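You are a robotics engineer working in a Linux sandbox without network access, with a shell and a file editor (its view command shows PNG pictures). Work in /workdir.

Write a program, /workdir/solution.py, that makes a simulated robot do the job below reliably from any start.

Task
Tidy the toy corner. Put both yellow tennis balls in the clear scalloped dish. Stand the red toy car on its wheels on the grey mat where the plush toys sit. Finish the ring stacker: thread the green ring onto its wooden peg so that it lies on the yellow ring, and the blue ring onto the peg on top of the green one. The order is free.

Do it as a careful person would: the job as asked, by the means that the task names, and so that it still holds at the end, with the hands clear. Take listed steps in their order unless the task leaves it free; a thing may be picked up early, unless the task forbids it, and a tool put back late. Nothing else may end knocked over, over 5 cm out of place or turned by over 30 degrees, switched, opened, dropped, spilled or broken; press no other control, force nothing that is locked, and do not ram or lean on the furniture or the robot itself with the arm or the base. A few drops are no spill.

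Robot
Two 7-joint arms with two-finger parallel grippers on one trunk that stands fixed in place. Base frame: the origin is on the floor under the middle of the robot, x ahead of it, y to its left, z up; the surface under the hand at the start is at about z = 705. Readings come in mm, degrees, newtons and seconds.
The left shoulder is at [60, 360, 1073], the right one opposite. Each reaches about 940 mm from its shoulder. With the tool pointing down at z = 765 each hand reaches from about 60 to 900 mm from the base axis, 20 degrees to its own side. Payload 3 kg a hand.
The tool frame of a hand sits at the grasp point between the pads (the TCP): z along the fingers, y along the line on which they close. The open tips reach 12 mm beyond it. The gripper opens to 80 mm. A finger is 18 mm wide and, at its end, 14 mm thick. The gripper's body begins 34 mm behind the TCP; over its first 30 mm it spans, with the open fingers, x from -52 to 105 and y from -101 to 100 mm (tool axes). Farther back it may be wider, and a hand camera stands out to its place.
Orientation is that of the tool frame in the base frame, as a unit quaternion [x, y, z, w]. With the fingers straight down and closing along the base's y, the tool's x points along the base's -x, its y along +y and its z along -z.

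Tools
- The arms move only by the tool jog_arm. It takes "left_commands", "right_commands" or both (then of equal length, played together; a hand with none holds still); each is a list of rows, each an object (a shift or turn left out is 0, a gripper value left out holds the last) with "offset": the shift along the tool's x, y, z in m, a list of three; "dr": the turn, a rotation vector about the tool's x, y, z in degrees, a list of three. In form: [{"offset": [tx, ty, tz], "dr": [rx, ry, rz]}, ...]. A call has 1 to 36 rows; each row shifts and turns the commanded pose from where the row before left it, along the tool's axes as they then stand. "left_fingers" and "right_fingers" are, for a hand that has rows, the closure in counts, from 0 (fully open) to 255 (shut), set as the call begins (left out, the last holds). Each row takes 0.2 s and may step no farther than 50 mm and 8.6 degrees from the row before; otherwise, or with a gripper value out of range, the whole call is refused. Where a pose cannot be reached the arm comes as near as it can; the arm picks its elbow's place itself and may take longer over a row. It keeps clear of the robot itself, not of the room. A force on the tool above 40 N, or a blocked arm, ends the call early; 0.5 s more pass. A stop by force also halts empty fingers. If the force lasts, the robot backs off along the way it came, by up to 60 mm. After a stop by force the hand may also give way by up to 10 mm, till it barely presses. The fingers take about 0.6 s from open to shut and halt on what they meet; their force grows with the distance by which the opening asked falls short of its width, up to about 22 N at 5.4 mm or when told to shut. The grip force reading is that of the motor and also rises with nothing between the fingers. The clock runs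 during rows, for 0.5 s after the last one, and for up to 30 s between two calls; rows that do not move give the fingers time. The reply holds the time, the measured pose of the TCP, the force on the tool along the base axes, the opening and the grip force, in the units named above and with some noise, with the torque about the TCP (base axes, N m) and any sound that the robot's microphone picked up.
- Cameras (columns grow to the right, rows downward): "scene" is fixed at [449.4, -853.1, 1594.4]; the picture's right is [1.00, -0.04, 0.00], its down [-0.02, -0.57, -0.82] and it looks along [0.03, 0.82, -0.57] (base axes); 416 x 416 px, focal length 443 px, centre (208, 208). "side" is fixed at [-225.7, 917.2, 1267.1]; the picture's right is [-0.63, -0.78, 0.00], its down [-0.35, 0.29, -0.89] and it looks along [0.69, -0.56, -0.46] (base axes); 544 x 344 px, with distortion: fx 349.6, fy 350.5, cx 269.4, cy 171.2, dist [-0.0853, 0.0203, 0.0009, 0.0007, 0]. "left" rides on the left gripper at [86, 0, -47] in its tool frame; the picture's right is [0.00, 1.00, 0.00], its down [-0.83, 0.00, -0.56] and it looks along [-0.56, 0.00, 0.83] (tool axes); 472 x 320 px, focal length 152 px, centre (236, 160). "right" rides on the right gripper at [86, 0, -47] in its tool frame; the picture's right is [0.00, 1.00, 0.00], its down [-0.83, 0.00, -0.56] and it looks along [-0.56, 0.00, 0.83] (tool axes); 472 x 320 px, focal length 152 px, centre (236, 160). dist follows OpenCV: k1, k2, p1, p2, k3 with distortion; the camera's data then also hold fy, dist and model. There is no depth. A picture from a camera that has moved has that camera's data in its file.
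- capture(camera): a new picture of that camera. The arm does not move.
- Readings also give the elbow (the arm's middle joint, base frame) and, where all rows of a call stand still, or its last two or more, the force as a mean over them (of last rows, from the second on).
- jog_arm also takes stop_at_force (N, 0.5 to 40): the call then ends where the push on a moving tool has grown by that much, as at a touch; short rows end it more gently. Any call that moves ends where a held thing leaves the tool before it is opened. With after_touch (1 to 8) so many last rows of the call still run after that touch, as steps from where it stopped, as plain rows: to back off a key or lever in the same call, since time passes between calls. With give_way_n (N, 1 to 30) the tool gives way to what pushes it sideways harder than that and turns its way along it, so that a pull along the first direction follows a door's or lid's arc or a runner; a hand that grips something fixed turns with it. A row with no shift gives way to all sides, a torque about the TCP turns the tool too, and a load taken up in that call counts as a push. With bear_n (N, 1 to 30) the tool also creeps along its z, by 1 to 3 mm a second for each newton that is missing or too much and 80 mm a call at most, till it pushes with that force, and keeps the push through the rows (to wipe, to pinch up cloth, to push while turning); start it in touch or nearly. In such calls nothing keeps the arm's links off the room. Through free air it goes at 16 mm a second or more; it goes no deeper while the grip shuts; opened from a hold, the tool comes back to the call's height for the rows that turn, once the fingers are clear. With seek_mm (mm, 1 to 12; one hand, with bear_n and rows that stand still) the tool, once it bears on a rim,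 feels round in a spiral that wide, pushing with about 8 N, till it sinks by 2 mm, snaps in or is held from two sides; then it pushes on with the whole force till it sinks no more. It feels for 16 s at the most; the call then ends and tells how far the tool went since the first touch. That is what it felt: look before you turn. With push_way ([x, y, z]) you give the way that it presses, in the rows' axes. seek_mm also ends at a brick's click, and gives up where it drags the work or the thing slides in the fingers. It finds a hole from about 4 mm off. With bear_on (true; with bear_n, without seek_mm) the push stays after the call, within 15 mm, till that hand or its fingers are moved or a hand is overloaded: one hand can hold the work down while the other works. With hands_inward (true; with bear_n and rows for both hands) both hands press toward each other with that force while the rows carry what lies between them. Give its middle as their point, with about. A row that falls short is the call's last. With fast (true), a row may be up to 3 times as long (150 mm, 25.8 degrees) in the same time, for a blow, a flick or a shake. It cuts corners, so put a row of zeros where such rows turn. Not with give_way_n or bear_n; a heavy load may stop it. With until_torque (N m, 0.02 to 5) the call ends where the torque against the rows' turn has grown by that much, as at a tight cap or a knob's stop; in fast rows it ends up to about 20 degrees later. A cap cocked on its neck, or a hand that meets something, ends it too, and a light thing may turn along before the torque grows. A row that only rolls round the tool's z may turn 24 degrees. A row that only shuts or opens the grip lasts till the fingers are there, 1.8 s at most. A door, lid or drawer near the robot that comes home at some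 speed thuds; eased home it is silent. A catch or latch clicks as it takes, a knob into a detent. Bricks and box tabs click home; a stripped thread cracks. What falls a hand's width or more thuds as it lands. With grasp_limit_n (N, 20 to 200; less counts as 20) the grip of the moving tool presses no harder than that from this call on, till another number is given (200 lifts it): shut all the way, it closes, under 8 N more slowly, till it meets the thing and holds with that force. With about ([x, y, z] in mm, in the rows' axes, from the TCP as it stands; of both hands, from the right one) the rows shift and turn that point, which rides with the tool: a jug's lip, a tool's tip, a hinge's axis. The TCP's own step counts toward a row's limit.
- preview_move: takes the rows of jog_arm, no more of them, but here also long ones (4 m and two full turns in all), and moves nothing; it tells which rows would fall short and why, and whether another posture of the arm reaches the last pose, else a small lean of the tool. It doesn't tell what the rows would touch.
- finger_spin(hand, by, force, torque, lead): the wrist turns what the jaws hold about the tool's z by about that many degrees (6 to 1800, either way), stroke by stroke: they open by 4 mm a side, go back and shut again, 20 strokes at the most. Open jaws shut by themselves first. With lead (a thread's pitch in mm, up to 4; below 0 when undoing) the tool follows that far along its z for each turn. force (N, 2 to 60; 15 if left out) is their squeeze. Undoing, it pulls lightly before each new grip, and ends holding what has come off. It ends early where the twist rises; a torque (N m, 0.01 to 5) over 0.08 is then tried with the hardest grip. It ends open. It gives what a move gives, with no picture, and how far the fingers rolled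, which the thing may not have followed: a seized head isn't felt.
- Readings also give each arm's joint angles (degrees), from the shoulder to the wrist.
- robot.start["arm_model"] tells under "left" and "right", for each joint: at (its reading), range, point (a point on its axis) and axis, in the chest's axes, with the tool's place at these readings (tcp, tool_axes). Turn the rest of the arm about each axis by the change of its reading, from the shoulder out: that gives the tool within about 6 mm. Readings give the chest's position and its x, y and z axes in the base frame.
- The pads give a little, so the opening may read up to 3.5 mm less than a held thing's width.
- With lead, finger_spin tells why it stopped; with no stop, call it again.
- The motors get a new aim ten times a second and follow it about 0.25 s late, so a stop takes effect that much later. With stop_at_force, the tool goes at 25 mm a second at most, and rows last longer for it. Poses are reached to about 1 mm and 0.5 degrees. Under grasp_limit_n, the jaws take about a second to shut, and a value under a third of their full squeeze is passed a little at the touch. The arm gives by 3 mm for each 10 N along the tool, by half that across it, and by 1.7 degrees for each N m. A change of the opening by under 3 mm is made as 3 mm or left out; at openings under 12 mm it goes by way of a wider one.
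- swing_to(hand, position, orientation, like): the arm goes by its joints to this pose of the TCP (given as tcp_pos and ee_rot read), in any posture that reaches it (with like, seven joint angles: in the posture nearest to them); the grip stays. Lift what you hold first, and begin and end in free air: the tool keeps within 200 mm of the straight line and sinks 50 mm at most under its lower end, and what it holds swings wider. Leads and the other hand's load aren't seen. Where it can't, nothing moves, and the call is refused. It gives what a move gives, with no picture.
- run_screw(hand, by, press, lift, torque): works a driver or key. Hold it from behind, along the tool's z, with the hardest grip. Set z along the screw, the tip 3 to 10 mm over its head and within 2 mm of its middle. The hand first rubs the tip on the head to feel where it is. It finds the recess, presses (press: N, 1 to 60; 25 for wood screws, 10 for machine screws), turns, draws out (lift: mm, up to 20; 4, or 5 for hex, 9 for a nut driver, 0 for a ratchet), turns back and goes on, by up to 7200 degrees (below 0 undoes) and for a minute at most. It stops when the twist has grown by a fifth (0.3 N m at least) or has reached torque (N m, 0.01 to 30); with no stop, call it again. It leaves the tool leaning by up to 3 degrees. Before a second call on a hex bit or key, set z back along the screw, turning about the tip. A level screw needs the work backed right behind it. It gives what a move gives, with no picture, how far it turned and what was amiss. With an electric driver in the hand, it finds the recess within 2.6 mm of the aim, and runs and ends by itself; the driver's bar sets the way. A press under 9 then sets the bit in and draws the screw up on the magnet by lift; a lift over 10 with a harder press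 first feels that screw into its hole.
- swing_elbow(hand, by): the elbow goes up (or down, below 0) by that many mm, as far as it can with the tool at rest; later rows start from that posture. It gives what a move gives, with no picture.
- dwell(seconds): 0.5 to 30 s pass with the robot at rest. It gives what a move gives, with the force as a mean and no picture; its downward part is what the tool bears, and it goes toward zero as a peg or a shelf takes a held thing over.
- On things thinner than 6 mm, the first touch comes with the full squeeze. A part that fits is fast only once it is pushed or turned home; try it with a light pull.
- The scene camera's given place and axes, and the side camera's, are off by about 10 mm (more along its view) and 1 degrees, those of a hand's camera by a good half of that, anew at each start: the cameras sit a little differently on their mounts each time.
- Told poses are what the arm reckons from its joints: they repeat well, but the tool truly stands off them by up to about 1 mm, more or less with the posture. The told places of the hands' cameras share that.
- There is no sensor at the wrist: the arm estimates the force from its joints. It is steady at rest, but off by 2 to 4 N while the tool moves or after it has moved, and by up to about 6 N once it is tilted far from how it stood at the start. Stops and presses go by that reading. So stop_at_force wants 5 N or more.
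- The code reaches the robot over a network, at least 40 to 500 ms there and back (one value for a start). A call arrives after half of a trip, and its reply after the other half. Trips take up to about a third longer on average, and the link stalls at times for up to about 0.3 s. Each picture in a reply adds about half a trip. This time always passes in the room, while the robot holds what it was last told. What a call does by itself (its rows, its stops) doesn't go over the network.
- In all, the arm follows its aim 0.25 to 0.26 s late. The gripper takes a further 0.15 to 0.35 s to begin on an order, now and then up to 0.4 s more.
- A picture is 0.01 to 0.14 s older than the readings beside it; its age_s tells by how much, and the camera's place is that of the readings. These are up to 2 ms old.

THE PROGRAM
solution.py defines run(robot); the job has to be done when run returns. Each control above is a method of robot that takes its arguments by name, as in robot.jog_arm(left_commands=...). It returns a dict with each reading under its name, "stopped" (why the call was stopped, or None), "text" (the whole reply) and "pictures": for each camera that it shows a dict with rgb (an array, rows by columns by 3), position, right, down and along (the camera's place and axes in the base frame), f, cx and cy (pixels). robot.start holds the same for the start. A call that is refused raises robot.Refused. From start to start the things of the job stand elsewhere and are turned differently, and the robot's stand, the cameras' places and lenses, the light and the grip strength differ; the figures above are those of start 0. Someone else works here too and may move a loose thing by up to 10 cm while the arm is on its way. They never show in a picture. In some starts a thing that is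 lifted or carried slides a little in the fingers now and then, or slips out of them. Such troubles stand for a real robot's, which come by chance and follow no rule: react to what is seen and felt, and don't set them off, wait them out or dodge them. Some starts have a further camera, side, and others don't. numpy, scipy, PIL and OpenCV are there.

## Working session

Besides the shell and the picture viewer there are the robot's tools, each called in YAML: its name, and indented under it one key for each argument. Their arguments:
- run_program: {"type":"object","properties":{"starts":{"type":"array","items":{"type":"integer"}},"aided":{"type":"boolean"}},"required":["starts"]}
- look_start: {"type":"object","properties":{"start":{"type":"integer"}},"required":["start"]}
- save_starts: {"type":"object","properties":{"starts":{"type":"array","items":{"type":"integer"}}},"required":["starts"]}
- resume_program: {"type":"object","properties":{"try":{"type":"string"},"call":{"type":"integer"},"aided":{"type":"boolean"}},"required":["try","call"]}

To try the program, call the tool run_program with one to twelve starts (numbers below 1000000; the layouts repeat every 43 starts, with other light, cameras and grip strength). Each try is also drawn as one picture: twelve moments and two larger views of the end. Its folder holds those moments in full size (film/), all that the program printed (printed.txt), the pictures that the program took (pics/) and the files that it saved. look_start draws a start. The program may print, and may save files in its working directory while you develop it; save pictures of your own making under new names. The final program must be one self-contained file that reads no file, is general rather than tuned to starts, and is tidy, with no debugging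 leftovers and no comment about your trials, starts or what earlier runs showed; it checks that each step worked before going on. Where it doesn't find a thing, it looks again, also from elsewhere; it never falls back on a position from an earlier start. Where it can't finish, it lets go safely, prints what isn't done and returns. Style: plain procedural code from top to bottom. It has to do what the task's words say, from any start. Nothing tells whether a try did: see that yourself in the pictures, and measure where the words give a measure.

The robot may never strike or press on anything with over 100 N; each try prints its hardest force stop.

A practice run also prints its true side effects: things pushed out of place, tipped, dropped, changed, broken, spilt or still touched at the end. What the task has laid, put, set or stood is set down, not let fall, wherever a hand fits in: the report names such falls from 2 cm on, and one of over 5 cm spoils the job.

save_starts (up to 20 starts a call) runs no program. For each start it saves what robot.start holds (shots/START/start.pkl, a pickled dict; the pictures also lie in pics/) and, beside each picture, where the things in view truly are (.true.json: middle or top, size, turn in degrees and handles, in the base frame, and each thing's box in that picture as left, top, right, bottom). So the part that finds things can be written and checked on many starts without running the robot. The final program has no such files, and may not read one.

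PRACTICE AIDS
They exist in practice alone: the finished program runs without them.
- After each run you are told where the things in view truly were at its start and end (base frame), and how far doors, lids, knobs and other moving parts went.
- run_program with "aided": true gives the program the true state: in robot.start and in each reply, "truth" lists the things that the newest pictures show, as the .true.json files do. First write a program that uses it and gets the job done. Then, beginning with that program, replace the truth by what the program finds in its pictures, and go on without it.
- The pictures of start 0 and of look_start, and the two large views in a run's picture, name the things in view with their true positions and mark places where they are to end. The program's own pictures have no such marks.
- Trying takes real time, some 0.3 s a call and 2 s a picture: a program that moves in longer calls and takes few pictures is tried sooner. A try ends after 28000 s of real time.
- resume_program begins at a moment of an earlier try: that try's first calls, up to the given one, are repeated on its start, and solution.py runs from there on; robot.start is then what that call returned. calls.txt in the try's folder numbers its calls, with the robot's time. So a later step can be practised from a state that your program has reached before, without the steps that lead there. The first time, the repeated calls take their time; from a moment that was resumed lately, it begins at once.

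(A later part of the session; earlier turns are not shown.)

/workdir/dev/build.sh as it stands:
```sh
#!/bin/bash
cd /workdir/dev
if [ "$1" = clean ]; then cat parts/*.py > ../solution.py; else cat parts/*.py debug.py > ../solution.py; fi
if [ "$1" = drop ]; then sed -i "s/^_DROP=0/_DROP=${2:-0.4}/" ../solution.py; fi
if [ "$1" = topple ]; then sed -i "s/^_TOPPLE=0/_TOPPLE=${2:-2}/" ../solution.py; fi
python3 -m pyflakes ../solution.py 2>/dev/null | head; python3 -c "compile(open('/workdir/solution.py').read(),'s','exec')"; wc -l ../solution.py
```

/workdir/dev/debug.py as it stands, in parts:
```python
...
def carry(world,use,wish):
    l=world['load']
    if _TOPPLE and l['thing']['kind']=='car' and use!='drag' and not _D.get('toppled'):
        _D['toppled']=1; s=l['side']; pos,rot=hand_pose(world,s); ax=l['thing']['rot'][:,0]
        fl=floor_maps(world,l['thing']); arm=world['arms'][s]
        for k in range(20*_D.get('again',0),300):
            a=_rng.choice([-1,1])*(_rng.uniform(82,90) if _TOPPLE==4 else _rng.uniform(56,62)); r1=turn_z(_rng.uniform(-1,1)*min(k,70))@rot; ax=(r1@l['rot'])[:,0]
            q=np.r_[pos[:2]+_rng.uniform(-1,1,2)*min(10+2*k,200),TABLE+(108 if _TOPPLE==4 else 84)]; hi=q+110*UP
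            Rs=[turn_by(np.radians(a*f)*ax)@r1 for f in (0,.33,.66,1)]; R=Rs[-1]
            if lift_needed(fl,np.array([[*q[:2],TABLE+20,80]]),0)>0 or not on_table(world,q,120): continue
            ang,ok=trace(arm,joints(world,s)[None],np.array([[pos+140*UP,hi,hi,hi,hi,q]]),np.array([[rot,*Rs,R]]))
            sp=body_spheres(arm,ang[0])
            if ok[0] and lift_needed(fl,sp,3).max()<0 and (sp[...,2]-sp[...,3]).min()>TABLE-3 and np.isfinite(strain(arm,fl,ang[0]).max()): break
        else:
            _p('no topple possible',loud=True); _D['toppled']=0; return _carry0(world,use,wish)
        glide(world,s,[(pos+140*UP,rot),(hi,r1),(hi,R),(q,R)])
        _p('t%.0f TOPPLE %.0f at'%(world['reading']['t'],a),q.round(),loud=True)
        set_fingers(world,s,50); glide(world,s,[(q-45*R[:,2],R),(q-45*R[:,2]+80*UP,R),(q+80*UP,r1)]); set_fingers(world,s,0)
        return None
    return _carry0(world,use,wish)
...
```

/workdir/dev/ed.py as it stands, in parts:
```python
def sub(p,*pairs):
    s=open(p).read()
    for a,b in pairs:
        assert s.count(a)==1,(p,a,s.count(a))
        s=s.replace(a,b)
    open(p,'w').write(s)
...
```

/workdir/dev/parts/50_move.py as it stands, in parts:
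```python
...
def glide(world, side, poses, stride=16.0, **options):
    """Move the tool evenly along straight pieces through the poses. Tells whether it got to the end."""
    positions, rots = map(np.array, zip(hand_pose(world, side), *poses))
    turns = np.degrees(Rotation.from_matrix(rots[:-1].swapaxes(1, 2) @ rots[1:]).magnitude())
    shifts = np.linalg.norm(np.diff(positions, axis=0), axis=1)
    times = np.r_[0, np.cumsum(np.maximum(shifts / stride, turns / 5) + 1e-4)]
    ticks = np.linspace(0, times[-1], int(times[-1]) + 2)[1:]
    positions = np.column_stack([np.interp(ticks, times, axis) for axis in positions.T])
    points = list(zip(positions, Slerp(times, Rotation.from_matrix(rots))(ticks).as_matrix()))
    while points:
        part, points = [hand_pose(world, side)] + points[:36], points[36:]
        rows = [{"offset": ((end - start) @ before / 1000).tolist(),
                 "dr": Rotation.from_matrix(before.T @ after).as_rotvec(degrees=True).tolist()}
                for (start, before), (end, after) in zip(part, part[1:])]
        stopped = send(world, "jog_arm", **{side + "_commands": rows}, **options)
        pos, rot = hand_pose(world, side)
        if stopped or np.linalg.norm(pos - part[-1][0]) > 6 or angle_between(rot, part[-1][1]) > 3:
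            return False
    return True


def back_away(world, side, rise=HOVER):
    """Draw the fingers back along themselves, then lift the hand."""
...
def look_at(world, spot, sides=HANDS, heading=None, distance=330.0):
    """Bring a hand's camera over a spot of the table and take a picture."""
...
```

run_program:
  starts: [11,12,13,15,16,17]
  aided: true

```text
start 11: the program ran to its end; ended at 168 s after 72 calls; force stops 1, the hardest at 40 N; side effects: none; picture: runs/036_start11/film.png
truly, at the start (base frame, mm): tennis ball middle [604.0, 210.0, 738.0], turned 126.0 degrees; clear scalloped dish middle [550.0, 29.0, 720.0], turned -90.0 degrees; tennis ball middle [489.0, 298.0, 738.0], turned 91.0 degrees; toy car middle [619.0, -150.0, 736.0], turned 14.0 degrees; grey top top [915.0, 208.0, 705.0], turned -90.0 degrees; green stacking ring middle [380.0, -284.0, 714.0], turned -91.0 degrees; ring stacker middle [847.0, -296.0, 776.0], turned 84.0 degrees; blue stacking ring middle [708.0, -350.0, 714.0], turned 124.0 degrees; rear wheels of the red toy car middle [584.0, -159.0, 721.0], turned to 0.0 degrees (shut 0.0, open 360.0); front wheels of the red toy car middle [654.0, -141.0, 721.0], turned to 0.0 degrees (shut 0.0, open 360.0); yellow stacking ring middle [847.0, -296.0, 766.0], turned 84.0 degrees; red cube block middle [680.0, -590.0, 721.0], turned -90.0 degrees; orange stacking ring middle [847.0, -296.0, 748.0], turned 84.0 degrees; red stacking ring middle [847.0, -296.0, 730.0], turned 84.0 degrees; blue cylinder block middle [658.0, -643.0, 724.0], turned -73.0 degrees
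truly, at the end (base frame, mm): tennis ball middle [604.0, 210.0, 738.0], turned 126.0 degrees; clear scalloped dish middle [550.0, 29.0, 720.0], turned -90.0 degrees; tennis ball middle [489.0, 298.0, 738.0], turned 91.0 degrees; toy car middle [803.0, 87.0, 736.0], turned -123.0 degrees; grey top top [915.0, 208.0, 705.0], turned -90.0 degrees; green stacking ring middle [378.0, -280.0, 714.0], turned -90.0 degrees; ring stacker middle [847.0, -296.0, 776.0], turned 84.0 degrees; blue stacking ring middle [708.0, -350.0, 714.0], turned 124.0 degrees
truly, parts that move: rear wheels of the red toy car turns from 0 (shut) to 360 (open) degrees: 0 at the start, -3234.6 to 0.3 on the way, -3232.9 at the end; front wheels of the red toy car turns from 0 (shut) to 360 (open) degrees: 0 at the start, -888.5 to 0.4 on the way, -886.7 at the end; shape sorter lid turns from 0 (shut) to 115 (open) degrees: -0 at the start, -0 to -0 on the way, -0 at the end
t57 grasp car left place True (0.3s)
t67 TOPPLE -89 at [ 547. -183.  813.]
t69 STOP jog_arm car z109 the force on the tool passed its limit at 40 N (th
t70 carry place None (0.4s)
t100 forget car@[ 538. -188.  736.] (0.0s)
t121 grasp car right place True (0.9s)
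end t168 pics 17 cpu 41

start 12: the program ran to its end; ended at 83 s after 41 calls; force stops 0; side effects: none; picture: runs/036_start12/film.png
truly, at the start (base frame, mm): tennis ball middle [606.0, 323.0, 738.0], turned -71.0 degrees; clear scalloped dish middle [600.0, 118.0, 720.0], turned -90.0 degrees; tennis ball middle [468.0, 352.0, 738.0], turned 69.0 degrees; toy car middle [804.0, -6.0, 736.0], turned 129.0 degrees; grey top top [965.0, 258.0, 705.0], turned -90.0 degrees; green stacking ring middle [366.0, -100.0, 714.0], turned -61.0 degrees; ring stacker middle [760.0, -318.0, 776.0], turned -94.0 degrees; blue stacking ring middle [753.0, -144.0, 714.0], turned 126.0 degrees; yellow stacking ring middle [760.0, -318.0, 766.0], turned -94.0 degrees; orange stacking ring middle [760.0, -318.0, 748.0], turned -94.0 degrees; red stacking ring middle [760.0, -318.0, 730.0], turned -94.0 degrees; rear wheels of the red toy car middle [827.0, -34.0, 721.0], turned to -0.0 degrees (shut 0.0, open 360.0); front wheels of the red toy car middle [781.0, 22.0, 721.0], turned to -0.0 degrees (shut 0.0, open 360.0)
truly, at the end (base frame, mm): tennis ball middle [606.0, 323.0, 738.0], turned -71.0 degrees; clear scalloped dish middle [600.0, 118.0, 720.0], turned -90.0 degrees; tennis ball middle [468.0, 352.0, 738.0], turned 69.0 degrees; toy car middle [898.0, 185.0, 736.0], turned 129.0 degrees; grey top top [965.0, 258.0, 705.0], turned -90.0 degrees; green stacking ring middle [366.0, -100.0, 714.0], turned -61.0 degrees; ring stacker middle [760.0, -318.0, 776.0], turned -94.0 degrees; blue stacking ring middle [753.0, -144.0, 714.0], turned 126.0 degrees
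truly, parts that move: rear wheels of the red toy car turns from 0 (shut) to 360 (open) degrees: -0 at the start, -0.7 to 0.1 on the way, -0.6 at the end; front wheels of the red toy car turns from 0 (shut) to 360 (open) degrees: -0 at the start, -1.2 to -0 on the way, -1 at the end; left birch drawer slides from 0 (shut) to 304 (open) mm: 0 at the start, 0 to 0 on the way, 0 at the end; shape sorter lid turns from 0 (shut) to 115 (open) degrees: -0 at the start, -0 to -0 on the way, -0 at the end; top grey drawer slides from 0 (shut) to 296 (open) mm: 0 at the start, 0 to 0 on the way, 0 at the end
t53 grasp car left place True (0.4s)
no topple possible
end t83 pics 11 cpu 21

start 13: the program ran to its end; ended at 153 s after 72 calls; force stops 0; side effects: none; picture: runs/036_start13/film.png
truly, at the start (base frame, mm): tennis ball middle [585.0, 387.0, 738.0], turned -82.0 degrees; clear scalloped dish middle [635.0, 150.0, 720.0], turned 93.0 degrees; tennis ball middle [332.0, 361.0, 738.0], turned 117.0 degrees; toy car middle [874.0, -75.0, 736.0], turned -153.0 degrees; grey top top [865.0, 459.0, 705.0], turned -90.0 degrees; green stacking ring middle [339.0, -347.0, 714.0], turned 141.0 degrees; ring stacker middle [650.0, -230.0, 776.0], turned -90.0 degrees; blue stacking ring middle [523.0, -153.0, 714.0], turned -87.0 degrees; yellow stacking ring middle [650.0, -230.0, 766.0], turned -90.0 degrees; orange stacking ring middle [650.0, -230.0, 748.0], turned -90.0 degrees; red stacking ring middle [650.0, -230.0, 730.0], turned -90.0 degrees; red cube block middle [630.0, -340.0, 721.0], turned -90.0 degrees; blue cylinder block middle [608.0, -393.0, 724.0], turned -73.0 degrees; front wheels of the red toy car middle [842.0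, -92.0, 721.0], turned to 0.0 degrees (shut 0.0, open 360.0)
truly, at the end (base frame, mm): tennis ball middle [585.0, 387.0, 738.0], turned -82.0 degrees; clear scalloped dish middle [635.0, 150.0, 720.0], turned 93.0 degrees; tennis ball middle [332.0, 361.0, 738.0], turned 117.0 degrees; toy car middle [954.0, -72.0, 736.0], turned -159.0 degrees; grey top top [865.0, 459.0, 705.0], turned -90.0 degrees; green stacking ring middle [339.0, -347.0, 714.0], turned 141.0 degrees; ring stacker middle [650.0, -230.0, 776.0], turned -90.0 degrees; blue stacking ring middle [523.0, -153.0, 714.0], turned -87.0 degrees; green hexagon block middle [608.0, -499.0, 724.0], turned -39.0 degrees
truly, parts that move: front wheels of the red toy car turns from 0 (shut) to 360 (open) degrees: 0 at the start, -250 to 0 on the way, -250 at the end; shape sorter lid turns from 0 (shut) to 115 (open) degrees: -0 at the start, -0 to -0 on the way, -0 at the end; rear wheels of the red toy car turns from 0 (shut) to 360 (open) degrees: 0 at the start, -246.6 to 0 on the way, -246.6 at the end; music box drum turns from 0 (shut) to 360 (open) degrees: 0 at the start, 0 to 0 on the way, 0 at the end
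t63 grasp car right drag False (0.2s)
t63 plan_pick car@[949. -77. 736.] NONE (0.3s)
t66 approach car FAILED (1.9s)
t66 plan_pick car@[953. -74. 736.] NONE (0.3s)
t80 approach car FAILED (2.1s)
t80 plan_pick car@[953. -73. 736.] NONE (0.3s)
t92 approach car FAILED (2.1s)
t92 plan_pick car@[954. -73. 736.] NONE (0.3s)
t92 approach car FAILED (1.5s)
t92 plan_pick car@[954. -73. 736.] NONE (0.2s)
t92 approach car FAILED (1.4s)
t92 plan_pick car@[954. -73. 736.] NONE (0.3s)
t107 approach car FAILED (2.2s)
t107 plan_pick car@[954. -72. 736.] NONE (0.3s)
t120 approach car FAILED (2.4s)
t120 plan_pick car@[953. -72. 736.] NONE (0.3s)
t122 approach car FAILED (1.8s)
t122 plan_pick car@[953. -72. 736.] NONE (0.2s)
t126 approach car FAILED (1.8s)
t126 plan_pick car@[954. -72. 736.] NONE (0.3s)
t130 approach car FAILED (1.8s)
t130 plan_pick car@[954. -72. 736.] NONE (0.3s)
t133 approach car FAILED (1.8s)
t133 plan_pick car@[953. -72. 736.] NONE (0.3s)
t136 approach car FAILED (1.9s)
t136 plan_pick car@[953. -72. 736.] NONE (0.3s)
t138 approach car FAILED (1.8s)
t138 plan_pick car@[953. -72. 736.] NONE (0.3s)
t142 approach car FAILED (1.8s)
t142 plan_pick car@[953. -73. 736.] NONE (0.3s)
t145 approach car FAILED (1.8s)
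Not done: the red car is not on the mat
end t153 pics 23 cpu 50

start 15: the program ran to its end; ended at 183 s after 78 calls; force stops 0; side effects: none; picture: runs/036_start15/film.png
truly, at the start (base frame, mm): tennis ball middle [522.0, 276.0, 738.0], turned -22.0 degrees; clear scalloped dish middle [624.0, -103.0, 720.0], turned -100.0 degrees; tennis ball middle [426.0, 166.0, 738.0], turned -20.0 degrees; toy car middle [896.0, -395.0, 736.0], turned -59.0 degrees; grey top top [915.0, 208.0, 705.0], turned -90.0 degrees; green stacking ring middle [330.0, -290.0, 714.0], turned 82.0 degrees; ring stacker middle [657.0, -395.0, 776.0], turned -153.0 degrees; blue stacking ring middle [530.0, -494.0, 714.0], turned -90.0 degrees; yellow stacking ring middle [657.0, -395.0, 766.0], turned -153.0 degrees; orange stacking ring middle [657.0, -395.0, 748.0], turned -153.0 degrees; red stacking ring middle [657.0, -395.0, 730.0], turned -153.0 degrees; left birch drawer middle [431.0, -306.0, 591.0], slid to 0.0 (shut 0.0, open 304.0)
truly, at the end (base frame, mm): tennis ball middle [522.0, 276.0, 738.0], turned -22.0 degrees; clear scalloped dish middle [624.0, -103.0, 720.0], turned -100.0 degrees; tennis ball middle [426.0, 166.0, 738.0], turned -20.0 degrees; toy car middle [805.0, 89.0, 736.0], turned 23.0 degrees; grey top top [915.0, 208.0, 705.0], turned -90.0 degrees; green stacking ring middle [330.0, -290.0, 714.0], turned 82.0 degrees; ring stacker middle [657.0, -395.0, 776.0], turned -153.0 degrees; blue stacking ring middle [530.0, -494.0, 714.0], turned -90.0 degrees
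truly, parts that move: left birch drawer slides from 0 (shut) to 304 (open) mm: 0 at the start, 0 to 0 on the way, 0 at the end; top grey drawer slides from 0 (shut) to 296 (open) mm: 0 at the start, 0 to 0 on the way, 0 at the end; rear wheels of the red toy car turns from 0 (shut) to 360 (open) degrees: 0 at the start, -1450.6 to 0 on the way, -1347.5 at the end; front wheels of the red toy car turns from 0 (shut) to 360 (open) degrees: 0 at the start, -0.3 to 148.6 on the way, 148.5 at the end; shape sorter lid turns from 0 (shut) to 115 (open) degrees: -0 at the start, -0 to -0 on the way, -0 at the end
t62 grasp car right place True (0.3s)
t72 TOPPLE 85 at [ 821. -335.  813.]
t80 carry place None (0.5s)
t112 grasp car right drag True (0.8s)
t144 grasp car right place True (1.0s)
end t183 pics 18 cpu 47

start 16: the program ran to its end; ended at 243 s after 101 calls; force stops 0; side effects: none; picture: runs/036_start16/film.png
truly, at the start (base frame, mm): tennis ball middle [676.0, 303.0, 738.0], turned 60.0 degrees; clear scalloped dish middle [697.0, -23.0, 720.0], turned 176.0 degrees; tennis ball middle [335.0, 183.0, 738.0], turned 20.0 degrees; toy car middle [894.0, -140.0, 736.0], turned -67.0 degrees; grey top top [915.0, 208.0, 705.0], turned -90.0 degrees; green stacking ring middle [401.0, -181.0, 714.0], turned -14.0 degrees; ring stacker middle [698.0, -357.0, 776.0], turned -162.0 degrees; blue stacking ring middle [645.0, -207.0, 714.0], turned -31.0 degrees; yellow stacking ring middle [698.0, -357.0, 766.0], turned -162.0 degrees; orange stacking ring middle [698.0, -357.0, 748.0], turned -162.0 degrees; red stacking ring middle [698.0, -357.0, 730.0], turned -162.0 degrees
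truly, at the end (base frame, mm): tennis ball middle [676.0, 303.0, 738.0], turned 60.0 degrees; clear scalloped dish middle [674.0, 7.0, 720.0], turned -179.0 degrees; tennis ball middle [335.0, 183.0, 738.0], turned 20.0 degrees; toy car middle [835.0, 180.0, 736.0], turned -155.0 degrees; grey top top [915.0, 208.0, 705.0], turned -90.0 degrees; green stacking ring middle [401.0, -181.0, 714.0], turned -14.0 degrees; ring stacker middle [698.0, -357.0, 776.0], turned -162.0 degrees; blue stacking ring middle [645.0, -207.0, 714.0], turned -31.0 degrees
truly, parts that move: shape sorter lid turns from 0 (shut) to 115 (open) degrees: -0 at the start, -0 to -0 on the way, -0 at the end; front wheels of the red toy car turns from 0 (shut) to 360 (open) degrees: -0 at the start, -0.3 to 1134.7 on the way, 1133.2 at the end; rear wheels of the red toy car turns from 0 (shut) to 360 (open) degrees: -0 at the start, -426.2 to 217.8 on the way, -419.4 at the end
t83 grasp car right drag True (0.2s)
t114 grasp car right shift True (0.4s)
t123 TOPPLE 86 at [ 797. -236.  813.]
t131 carry shift None (0.3s)
t163 grasp car right shift True (1.4s)
t213 grasp car left place True (0.9s)
end t243 pics 24 cpu 65

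start 17: the program ran to its end; ended at 196 s after 81 calls; force stops 0; side effects: none; picture: runs/036_start17/film.png
truly, at the start (base frame, mm): tennis ball middle [518.0, 361.0, 738.0], turned 16.0 degrees; clear scalloped dish middle [550.0, 186.0, 720.0], turned -90.0 degrees; tennis ball middle [329.0, 380.0, 738.0], turned -65.0 degrees; toy car middle [879.0, 49.0, 736.0], turned -118.0 degrees; grey top top [915.0, 308.0, 705.0], turned -90.0 degrees; green stacking ring middle [416.0, -188.0, 714.0], turned -56.0 degrees; ring stacker middle [566.0, -139.0, 776.0], turned 22.0 degrees; blue stacking ring middle [657.0, -274.0, 714.0], turned -115.0 degrees; yellow stacking ring middle [566.0, -139.0, 766.0], turned 22.0 degrees; orange stacking ring middle [566.0, -139.0, 748.0], turned 22.0 degrees; red stacking ring middle [566.0, -139.0, 730.0], turned 22.0 degrees; front wheels of the red toy car middle [862.0, 17.0, 721.0], turned to -0.0 degrees (shut 0.0, open 360.0)
truly, at the end (base frame, mm): tennis ball middle [518.0, 361.0, 738.0], turned 16.0 degrees; clear scalloped dish middle [546.0, 186.0, 720.0], turned -89.0 degrees; tennis ball middle [329.0, 380.0, 738.0], turned -65.0 degrees; toy car middle [846.0, 234.0, 736.0], turned 120.0 degrees; grey top top [915.0, 308.0, 705.0], turned -90.0 degrees; green stacking ring middle [416.0, -188.0, 714.0], turned -56.0 degrees; ring stacker middle [566.0, -139.0, 776.0], turned 22.0 degrees; blue stacking ring middle [657.0, -274.0, 714.0], turned -115.0 degrees
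truly, parts that move: front wheels of the red toy car turns from 0 (shut) to 360 (open) degrees: -0 at the start, -0 to 1355.4 on the way, 1354 at the end; shape sorter lid turns from 0 (shut) to 115 (open) degrees: -0 at the start, -0 to -0 on the way, -0 at the end; left birch drawer slides from 0 (shut) to 304 (open) mm: 0 at the start, 0 to 0 on the way, 0 at the end; rear wheels of the red toy car turns from 0 (shut) to 360 (open) degrees: -0 at the start, -154.9 to 427.9 on the way, 427.9 at the end; top grey drawer slides from 0 (shut) to 296 (open) mm: 0 at the start, 0 to 0 on the way, 0 at the end; middle grey drawer slides from 0 (shut) to 296 (open) mm: 0 at the start, 0 to 0 on the way, 0 at the end
t66 grasp car left drag True (0.2s)
t95 grasp car left place True (0.2s)
t103 TOPPLE 89 at [751. 116. 813.]
t112 carry place None (0.3s)
t138 forget car@[754. 115. 736.] (0.0s)
t160 grasp car left place True (0.9s)
end t196 pics 20 cpu 48
```

```bash
cd /workdir/dev; python3 - <<'E'
from ed import *
sub('debug.py',("if _TOPPLE and l['thing']['kind']=='car'","if _TOPPLE in (1,2,3,4) and l['thing']['kind']=='car'"))
sub('parts/50_move.py',('''            return True
        look_at(world, spot)
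''','''            return True
        world["car lost"] |= kind == "car"
        look_at(world, spot)
'''))
E
./build.sh topple 5; cat /tmp/resume_tail.py >> ../solution.py; grep -n -E '#(5[0-9]|6[0-9]) ' ../runs/035_start8/log.txt | cut -c1-100 | head -20
```

```text
1740 ../solution.py
62:  #50 t119 swing_to l   p [807.5 206.4 911. ] q [15, 59, -2, 49, -7, 80, -45] dq 1 F [1.0, -0.1, 
63: #51 look 13 left st(q0.76 d347)[-1.4  0.1] bl(q0.85 d392)[-0.7 -1.2]
64:  #52 t125 swing_to l   p [791.1 259.8 926.2] q [4, 48, 0, 66, 14, 74, 13] dq 1 F [0.0, 0.4, 0.4]
65:  #53 t127 swing_to l   p [770.8 316.6 958.2] q [-7, 38, 4, 83, 35, 66, 70] dq 0 F [-1.0, 0.8, 0.
66: #54 look 14 left ma(q0.52 d364)@[661. 336. 705.] di(q0.64 d421)[-1.6 -4.2] st(q0.61 d407)[-1.3  
70:  #55 t133 swing_to l   p [723.3 355.  885.5] q [2, 48, -3, 72, 4, 84, 13] dq 0 F [-0.5, 0.8, 0.1
71:  #56 t135 swing_to l   p [709.7 424.5 900.4] q [12, 58, -11, 60, -28, 102, -43] dq 1 F [0.9, 0.4
72: #57 look 15 left ma(q0.35 d311)@[661. 336. 705.] di(q0.61 d339)[-1.1 -4.5] ba(q0.88 d400)[-0.5 -
74:  #58 t139 jog_arm l 1  p [709.6 423.6 902. ] q [12, 55, -11, 64, -29, 99, -44]  F [0.8, 0.0, 1.7
75:  #59 t140 jog_arm l 1 80 p [709.  423.8 901.7] q [12, 55, -11, 64, -29, 99, -44]  F [0.8, -0.8, 
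76:  #60 t145 jog_arm l 21  p [708.5 425.  800.8] q [11, 66, -10, 59, -28, 94, -40]  F [1.1, 0.6, 1.
77: #61 look 16 left di(q0.56 d268)[ 3.1 -3.2] ba(q0.94 d343)[-0.6 -0.5] ca(q0.75 d169)[ 0.4 -2.8]y-
78:  #62 t149 jog_arm l 10  p [685.1 455.2 771.6] q [10, 63, -10, 70, -29, 86, -38]  F [0.7, 0.3, 1.
79:  #63 t151 jog_arm l 1 255 p [685.2 455.1 771.7] q [10, 63, -10, 70, -29, 86, -38]  F [1.0, 0.5, 
81:  #64 t155 jog_arm l 25  p [645.9 509.8 769.1] q [-23, 38, 8, 113, -8, 29, -62]  F [-0.3, 1.6, -1
83:  #65 t157 jog_arm l 1 80 p [646.6 507.8 769.8] q [-23, 38, 8, 113, -8, 29, -62]  F [0.5, 1.1, 0.
84:  #66 t160 jog_arm l 10  p [645.2 509.1 920.4] q [-26, 20, 12, 115, -4, 44, -64]  F [1.0, 1.4, -0
85: #67 look 17 left ma(q0.65 d363)@[661. 336. 705.] gr(q0.43 d613)[-1.1 -1. ]
87:  #68 t166 swing_to l   p [639.6 489.7 913.8] q [-17, 18, 5, 122, -6, 35, -109] dq 0 F [1.8, 1.4,
88:  #69 t168 swing_to l   p [630.8 466.7 911.2] q [-9, 15, -2, 129, -8, 25, -153] dq 0 F [0.5, 1.1,
```

resume_program:
  try: "031_start100"
  call: 36
  aided: true

```text
start 100: the program ran to its end; ended at 174 s after 46 calls; force stops 0; side effects: none; picture: runs/037_start100/film.png
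truly, at the start (base frame, mm): tennis ball middle [489.0, 321.0, 738.0], turned -140.0 degrees; clear scalloped dish middle [641.0, -109.0, 720.0], turned -171.0 degrees; tennis ball middle [393.0, -57.0, 738.0], turned 52.0 degrees; toy car middle [790.0, -398.0, 736.0], turned 68.0 degrees; grey top top [865.0, 209.0, 705.0], turned -90.0 degrees; green stacking ring middle [377.0, -361.0, 714.0], turned -126.0 degrees; ring stacker middle [647.0, -401.0, 776.0], turned 89.0 degrees; blue stacking ring middle [518.0, -348.0, 714.0], turned -80.0 degrees; yellow stacking ring middle [647.0, -401.0, 766.0], turned 89.0 degrees; orange stacking ring middle [647.0, -401.0, 748.0], turned 89.0 degrees; red stacking ring middle [647.0, -401.0, 730.0], turned 89.0 degrees
truly, at the end (base frame, mm): tennis ball middle [489.0, 321.0, 738.0], turned -140.0 degrees; clear scalloped dish middle [641.0, -109.0, 720.0], turned -171.0 degrees; tennis ball middle [393.0, -57.0, 738.0], turned 52.0 degrees; toy car middle [775.0, 136.0, 736.0], turned -147.0 degrees; grey top top [865.0, 209.0, 705.0], turned -90.0 degrees; green stacking ring middle [377.0, -361.0, 714.0], turned -126.0 degrees; ring stacker middle [647.0, -401.0, 776.0], turned 89.0 degrees; blue stacking ring middle [518.0, -348.0, 714.0], turned -80.0 degrees; yellow stacking ring middle [647.0, -401.0, 766.0], turned 89.0 degrees
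truly, parts that move: front wheels of the red toy car turns from 0 (shut) to 360 (open) degrees: -0.4 at the start, -0.4 to 213.1 on the way, 211.7 at the end; rear wheels of the red toy car turns from 0 (shut) to 360 (open) degrees: -0.2 at the start, -136.2 to -0.2 on the way, -135.1 at the end; shape sorter lid turns from 0 (shut) to 115 (open) degrees: -0 at the start, -0 to -0 on the way, -0 at the end; left birch drawer slides from 0 (shut) to 304 (open) mm: 0 at the start, 0 to 0 on the way, 0 at the end; top grey drawer slides from 0 (shut) to 296 (open) mm: 0 at the start, 0 to 0 on the way, 0 at the end
t152 grasp car right place True (0.3s)
end t174 pics 11 cpu 22
```

resume_program:
  try: "035_start4"
  call: 61
  aided: true

```text
start 4: the program ran to its end; ended at 386 s after 78 calls; force stops 0; side effects: car tipped; picture: runs/038_start4/film.png
truly, at the start (base frame, mm): tennis ball middle [520.0, 314.0, 738.0], turned 160.0 degrees; clear scalloped dish middle [615.0, 0.0, 720.0], turned 180.0 degrees; tennis ball middle [367.0, 57.0, 738.0], turned -143.0 degrees; toy car middle [921.0, 127.0, 736.0], turned -94.0 degrees; grey top top [915.0, 409.0, 705.0], turned -90.0 degrees; green stacking ring middle [456.0, -315.0, 714.0], turned 10.0 degrees; ring stacker middle [888.0, -196.0, 776.0], turned -15.0 degrees; blue stacking ring middle [590.0, -178.0, 714.0], turned -88.0 degrees; red cube block middle [680.0, -390.0, 721.0], turned -90.0 degrees; blue cylinder block middle [658.0, -443.0, 724.0], turned -73.0 degrees; yellow stacking ring middle [888.0, -196.0, 766.0], turned -15.0 degrees; shape sorter lid middle [813.0, -465.0, 794.0], turned to -0.0 degrees (shut 0.0, open 115.0); orange stacking ring middle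 [888.0, -196.0, 748.0], turned -15.0 degrees; red stacking ring middle [888.0, -196.0, 730.0], turned -15.0 degrees; yellow triangle block middle [685.0, -493.0, 724.0], turned -56.0 degrees; shape sorter box middle [815.0, -465.0, 747.0], turned -90.0 degrees
truly, at the end (base frame, mm): tennis ball middle [520.0, 314.0, 738.0], turned 160.0 degrees; clear scalloped dish middle [615.0, 0.0, 720.0], turned 180.0 degrees; tennis ball middle [367.0, 57.0, 738.0], turned -143.0 degrees; toy car middle [752.0, 215.0, 734.0], turned 4.0 degrees; grey top top [915.0, 409.0, 705.0], turned -90.0 degrees; green stacking ring middle [456.0, -315.0, 714.0], turned 10.0 degrees; ring stacker middle [888.0, -196.0, 776.0], turned -15.0 degrees; blue stacking ring middle [590.0, -178.0, 714.0], turned -88.0 degrees
truly, parts that move: shape sorter lid turns from 0 (shut) to 115 (open) degrees: -0 at the start, -0 to -0 on the way, -0 at the end; left birch drawer slides from 0 (shut) to 304 (open) mm: 0 at the start, 0 to 0 on the way, 0 at the end; front wheels of the red toy car turns from 0 (shut) to 360 (open) degrees: -0 at the start, -329 to -0 on the way, -129.1 at the end; rear wheels of the red toy car turns from 0 (shut) to 360 (open) degrees: -0 at the start, -141.7 to 24 on the way, 24 at the end; top grey drawer slides from 0 (shut) to 296 (open) mm: 0 at the start, 0 to 0 on the way, 0 at the end
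t218 plan_pick car@[752. 216. 734.] NONE (2.7s)
t236 approach car FAILED (6.9s)
t236 plan_pick car@[750. 215. 734.] NONE (3.0s)
t255 approach car FAILED (7.5s)
t255 plan_pick car@[751. 215. 734.] NONE (2.9s)
t274 approach car FAILED (6.8s)
t274 plan_pick car@[751. 215. 734.] NONE (2.9s)
t286 approach car FAILED (5.0s)
t286 plan_pick car@[751. 215. 734.] NONE (2.8s)
t293 approach car FAILED (5.8s)
t293 plan_pick car@[751. 215. 734.] NONE (2.3s)
t300 approach car FAILED (5.7s)
t300 plan_pick car@[751. 215. 734.] NONE (2.7s)
t300 approach car FAILED (6.2s)
t300 plan_pick car@[751. 215. 734.] NONE (2.8s)
t318 approach car FAILED (5.8s)
t318 plan_pick car@[751. 215. 734.] NONE (2.7s)
t325 approach car FAILED (5.6s)
t325 plan_pick car@[751. 215. 734.] NONE (2.7s)
t332 approach car FAILED (5.6s)
t332 plan_pick car@[751. 214. 734.] NONE (2.7s)
t339 approach car FAILED (5.7s)
t339 plan_pick car@[751. 214. 734.] NONE (3.0s)
t348 approach car FAILED (6.6s)
t348 plan_pick car@[751. 214. 734.] NONE (2.9s)
t362 approach car FAILED (5.5s)
t362 plan_pick car@[751. 214. 735.] NONE (2.7s)
t370 approach car FAILED (6.5s)
t370 plan_pick car@[751. 214. 735.] NONE (2.8s)
t377 approach car FAILED (6.4s)
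Not done: the red car is not on the mat
end t386 pics 25 cpu 114
```

resume_program:
  try: "035_start4"
  call: 82
  aided: true

```text
start 4: the program ran to its end; ended at 464 s after 108 calls; force stops 0; side effects: car tipped; picture: runs/039_start4/film.png
truly, at the start (base frame, mm): tennis ball middle [520.0, 314.0, 738.0], turned 160.0 degrees; clear scalloped dish middle [615.0, 0.0, 720.0], turned 180.0 degrees; tennis ball middle [367.0, 57.0, 738.0], turned -143.0 degrees; toy car middle [921.0, 127.0, 736.0], turned -94.0 degrees; grey top top [915.0, 409.0, 705.0], turned -90.0 degrees; green stacking ring middle [456.0, -315.0, 714.0], turned 10.0 degrees; ring stacker middle [888.0, -196.0, 776.0], turned -15.0 degrees; blue stacking ring middle [590.0, -178.0, 714.0], turned -88.0 degrees; red cube block middle [680.0, -390.0, 721.0], turned -90.0 degrees; blue cylinder block middle [658.0, -443.0, 724.0], turned -73.0 degrees; yellow stacking ring middle [888.0, -196.0, 766.0], turned -15.0 degrees; shape sorter lid middle [813.0, -465.0, 794.0], turned to -0.0 degrees (shut 0.0, open 115.0); orange stacking ring middle [888.0, -196.0, 748.0], turned -15.0 degrees; red stacking ring middle [888.0, -196.0, 730.0], turned -15.0 degrees; yellow triangle block middle [685.0, -493.0, 724.0], turned -56.0 degrees; shape sorter box middle [815.0, -465.0, 747.0], turned -90.0 degrees
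truly, at the end (base frame, mm): tennis ball middle [520.0, 314.0, 738.0], turned 160.0 degrees; clear scalloped dish middle [615.0, 0.0, 720.0], turned 180.0 degrees; tennis ball middle [367.0, 57.0, 738.0], turned -143.0 degrees; toy car middle [725.0, 204.0, 736.0], turned -8.0 degrees; grey top top [915.0, 409.0, 705.0], turned -90.0 degrees; green stacking ring middle [456.0, -315.0, 714.0], turned 10.0 degrees; ring stacker middle [888.0, -196.0, 776.0], turned -15.0 degrees; blue stacking ring middle [590.0, -178.0, 714.0], turned -88.0 degrees
truly, parts that move: shape sorter lid turns from 0 (shut) to 115 (open) degrees: -0 at the start, -0 to -0 on the way, -0 at the end; front wheels of the red toy car turns from 0 (shut) to 360 (open) degrees: -129.1 at the start, -129.2 to -26.2 on the way, -75.9 at the end; rear wheels of the red toy car turns from 0 (shut) to 360 (open) degrees: 24 at the start, 24 to 448.3 on the way, 398.2 at the end; top grey drawer slides from 0 (shut) to 296 (open) mm: 0 at the start, 0 to 0 on the way, 0 at the end; left birch drawer slides from 0 (shut) to 304 (open) mm: 0 at the start, 0 to 0 on the way, 0 at the end
t269 forget car@[711. 164. 736.] (0.0s)
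t302 grasp car left drag False (1.0s)
t324 grasp car left drag True (1.1s)
t339 approach car FAILED (4.3s)
t354 approach car FAILED (4.1s)
t369 approach car FAILED (3.6s)
t405 approach car FAILED (4.5s)
t425 approach car FAILED (4.1s)
t447 approach car FAILED (4.3s)
Not done: the red car is not on the mat
end t464 pics 28 cpu 82
```

```bash
cd /workdir; ls; ls dev dev/parts; wc -l dev/parts/*.py; ls runs | tail -20
```

```text
dev
pics
runs
shots
solution.py
start0
view
dev:
build.sh
col.py
debug.py
ed.py
geo.py
geo2.py
hm.py
kin.py
lib.py
mont.py
parts
probe1_body.py
probe2_body.py
replay.py
t_all.py
t_car.py
t_carplan.py
t_cars.py
t_carview.py
t_clut.py
t_clut2.py
t_cover.py
t_curtain.py
t_dbg.py
t_edge.py
t_find.py
t_find2.py
t_first.py
t_first2.py
t_gap.py
t_held.py
t_lying.py
t_lying2.py
t_moves.py
t_noise.py
t_none.py
t_plan.py
t_prof.py
t_prof2.py
t_profile.py
t_resid.py
t_rest.py
t_right.py
t_right2.py
t_right3.py
t_roll.py
t_rolls.py
t_rolls2.py
t_show.py
t_side.py
t_spheres.py
t_start.py
t_track.py
t_v.py
t_why.py
t_why2.py
t_why3.py
t_why4.py

dev/parts:
00_head.py
10_vision.py
20_track.py
30_room.py
40_plan.py
50_move.py
60_jobs.py
  155 dev/parts/00_head.py
  346 dev/parts/10_vision.py
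  138 dev/parts/20_track.py
  223 dev/parts/30_room.py
  303 dev/parts/40_plan.py
  205 dev/parts/50_move.py
  231 dev/parts/60_jobs.py
 1601 total
034_start14
034_start2
034_start3
034_start5
034_start7
035_start1
035_start10
035_start4
035_start6
035_start8
035_start9
036_start11
036_start12
036_start13
036_start15
036_start16
036_start17
037_start100
038_start4
039_start4
```

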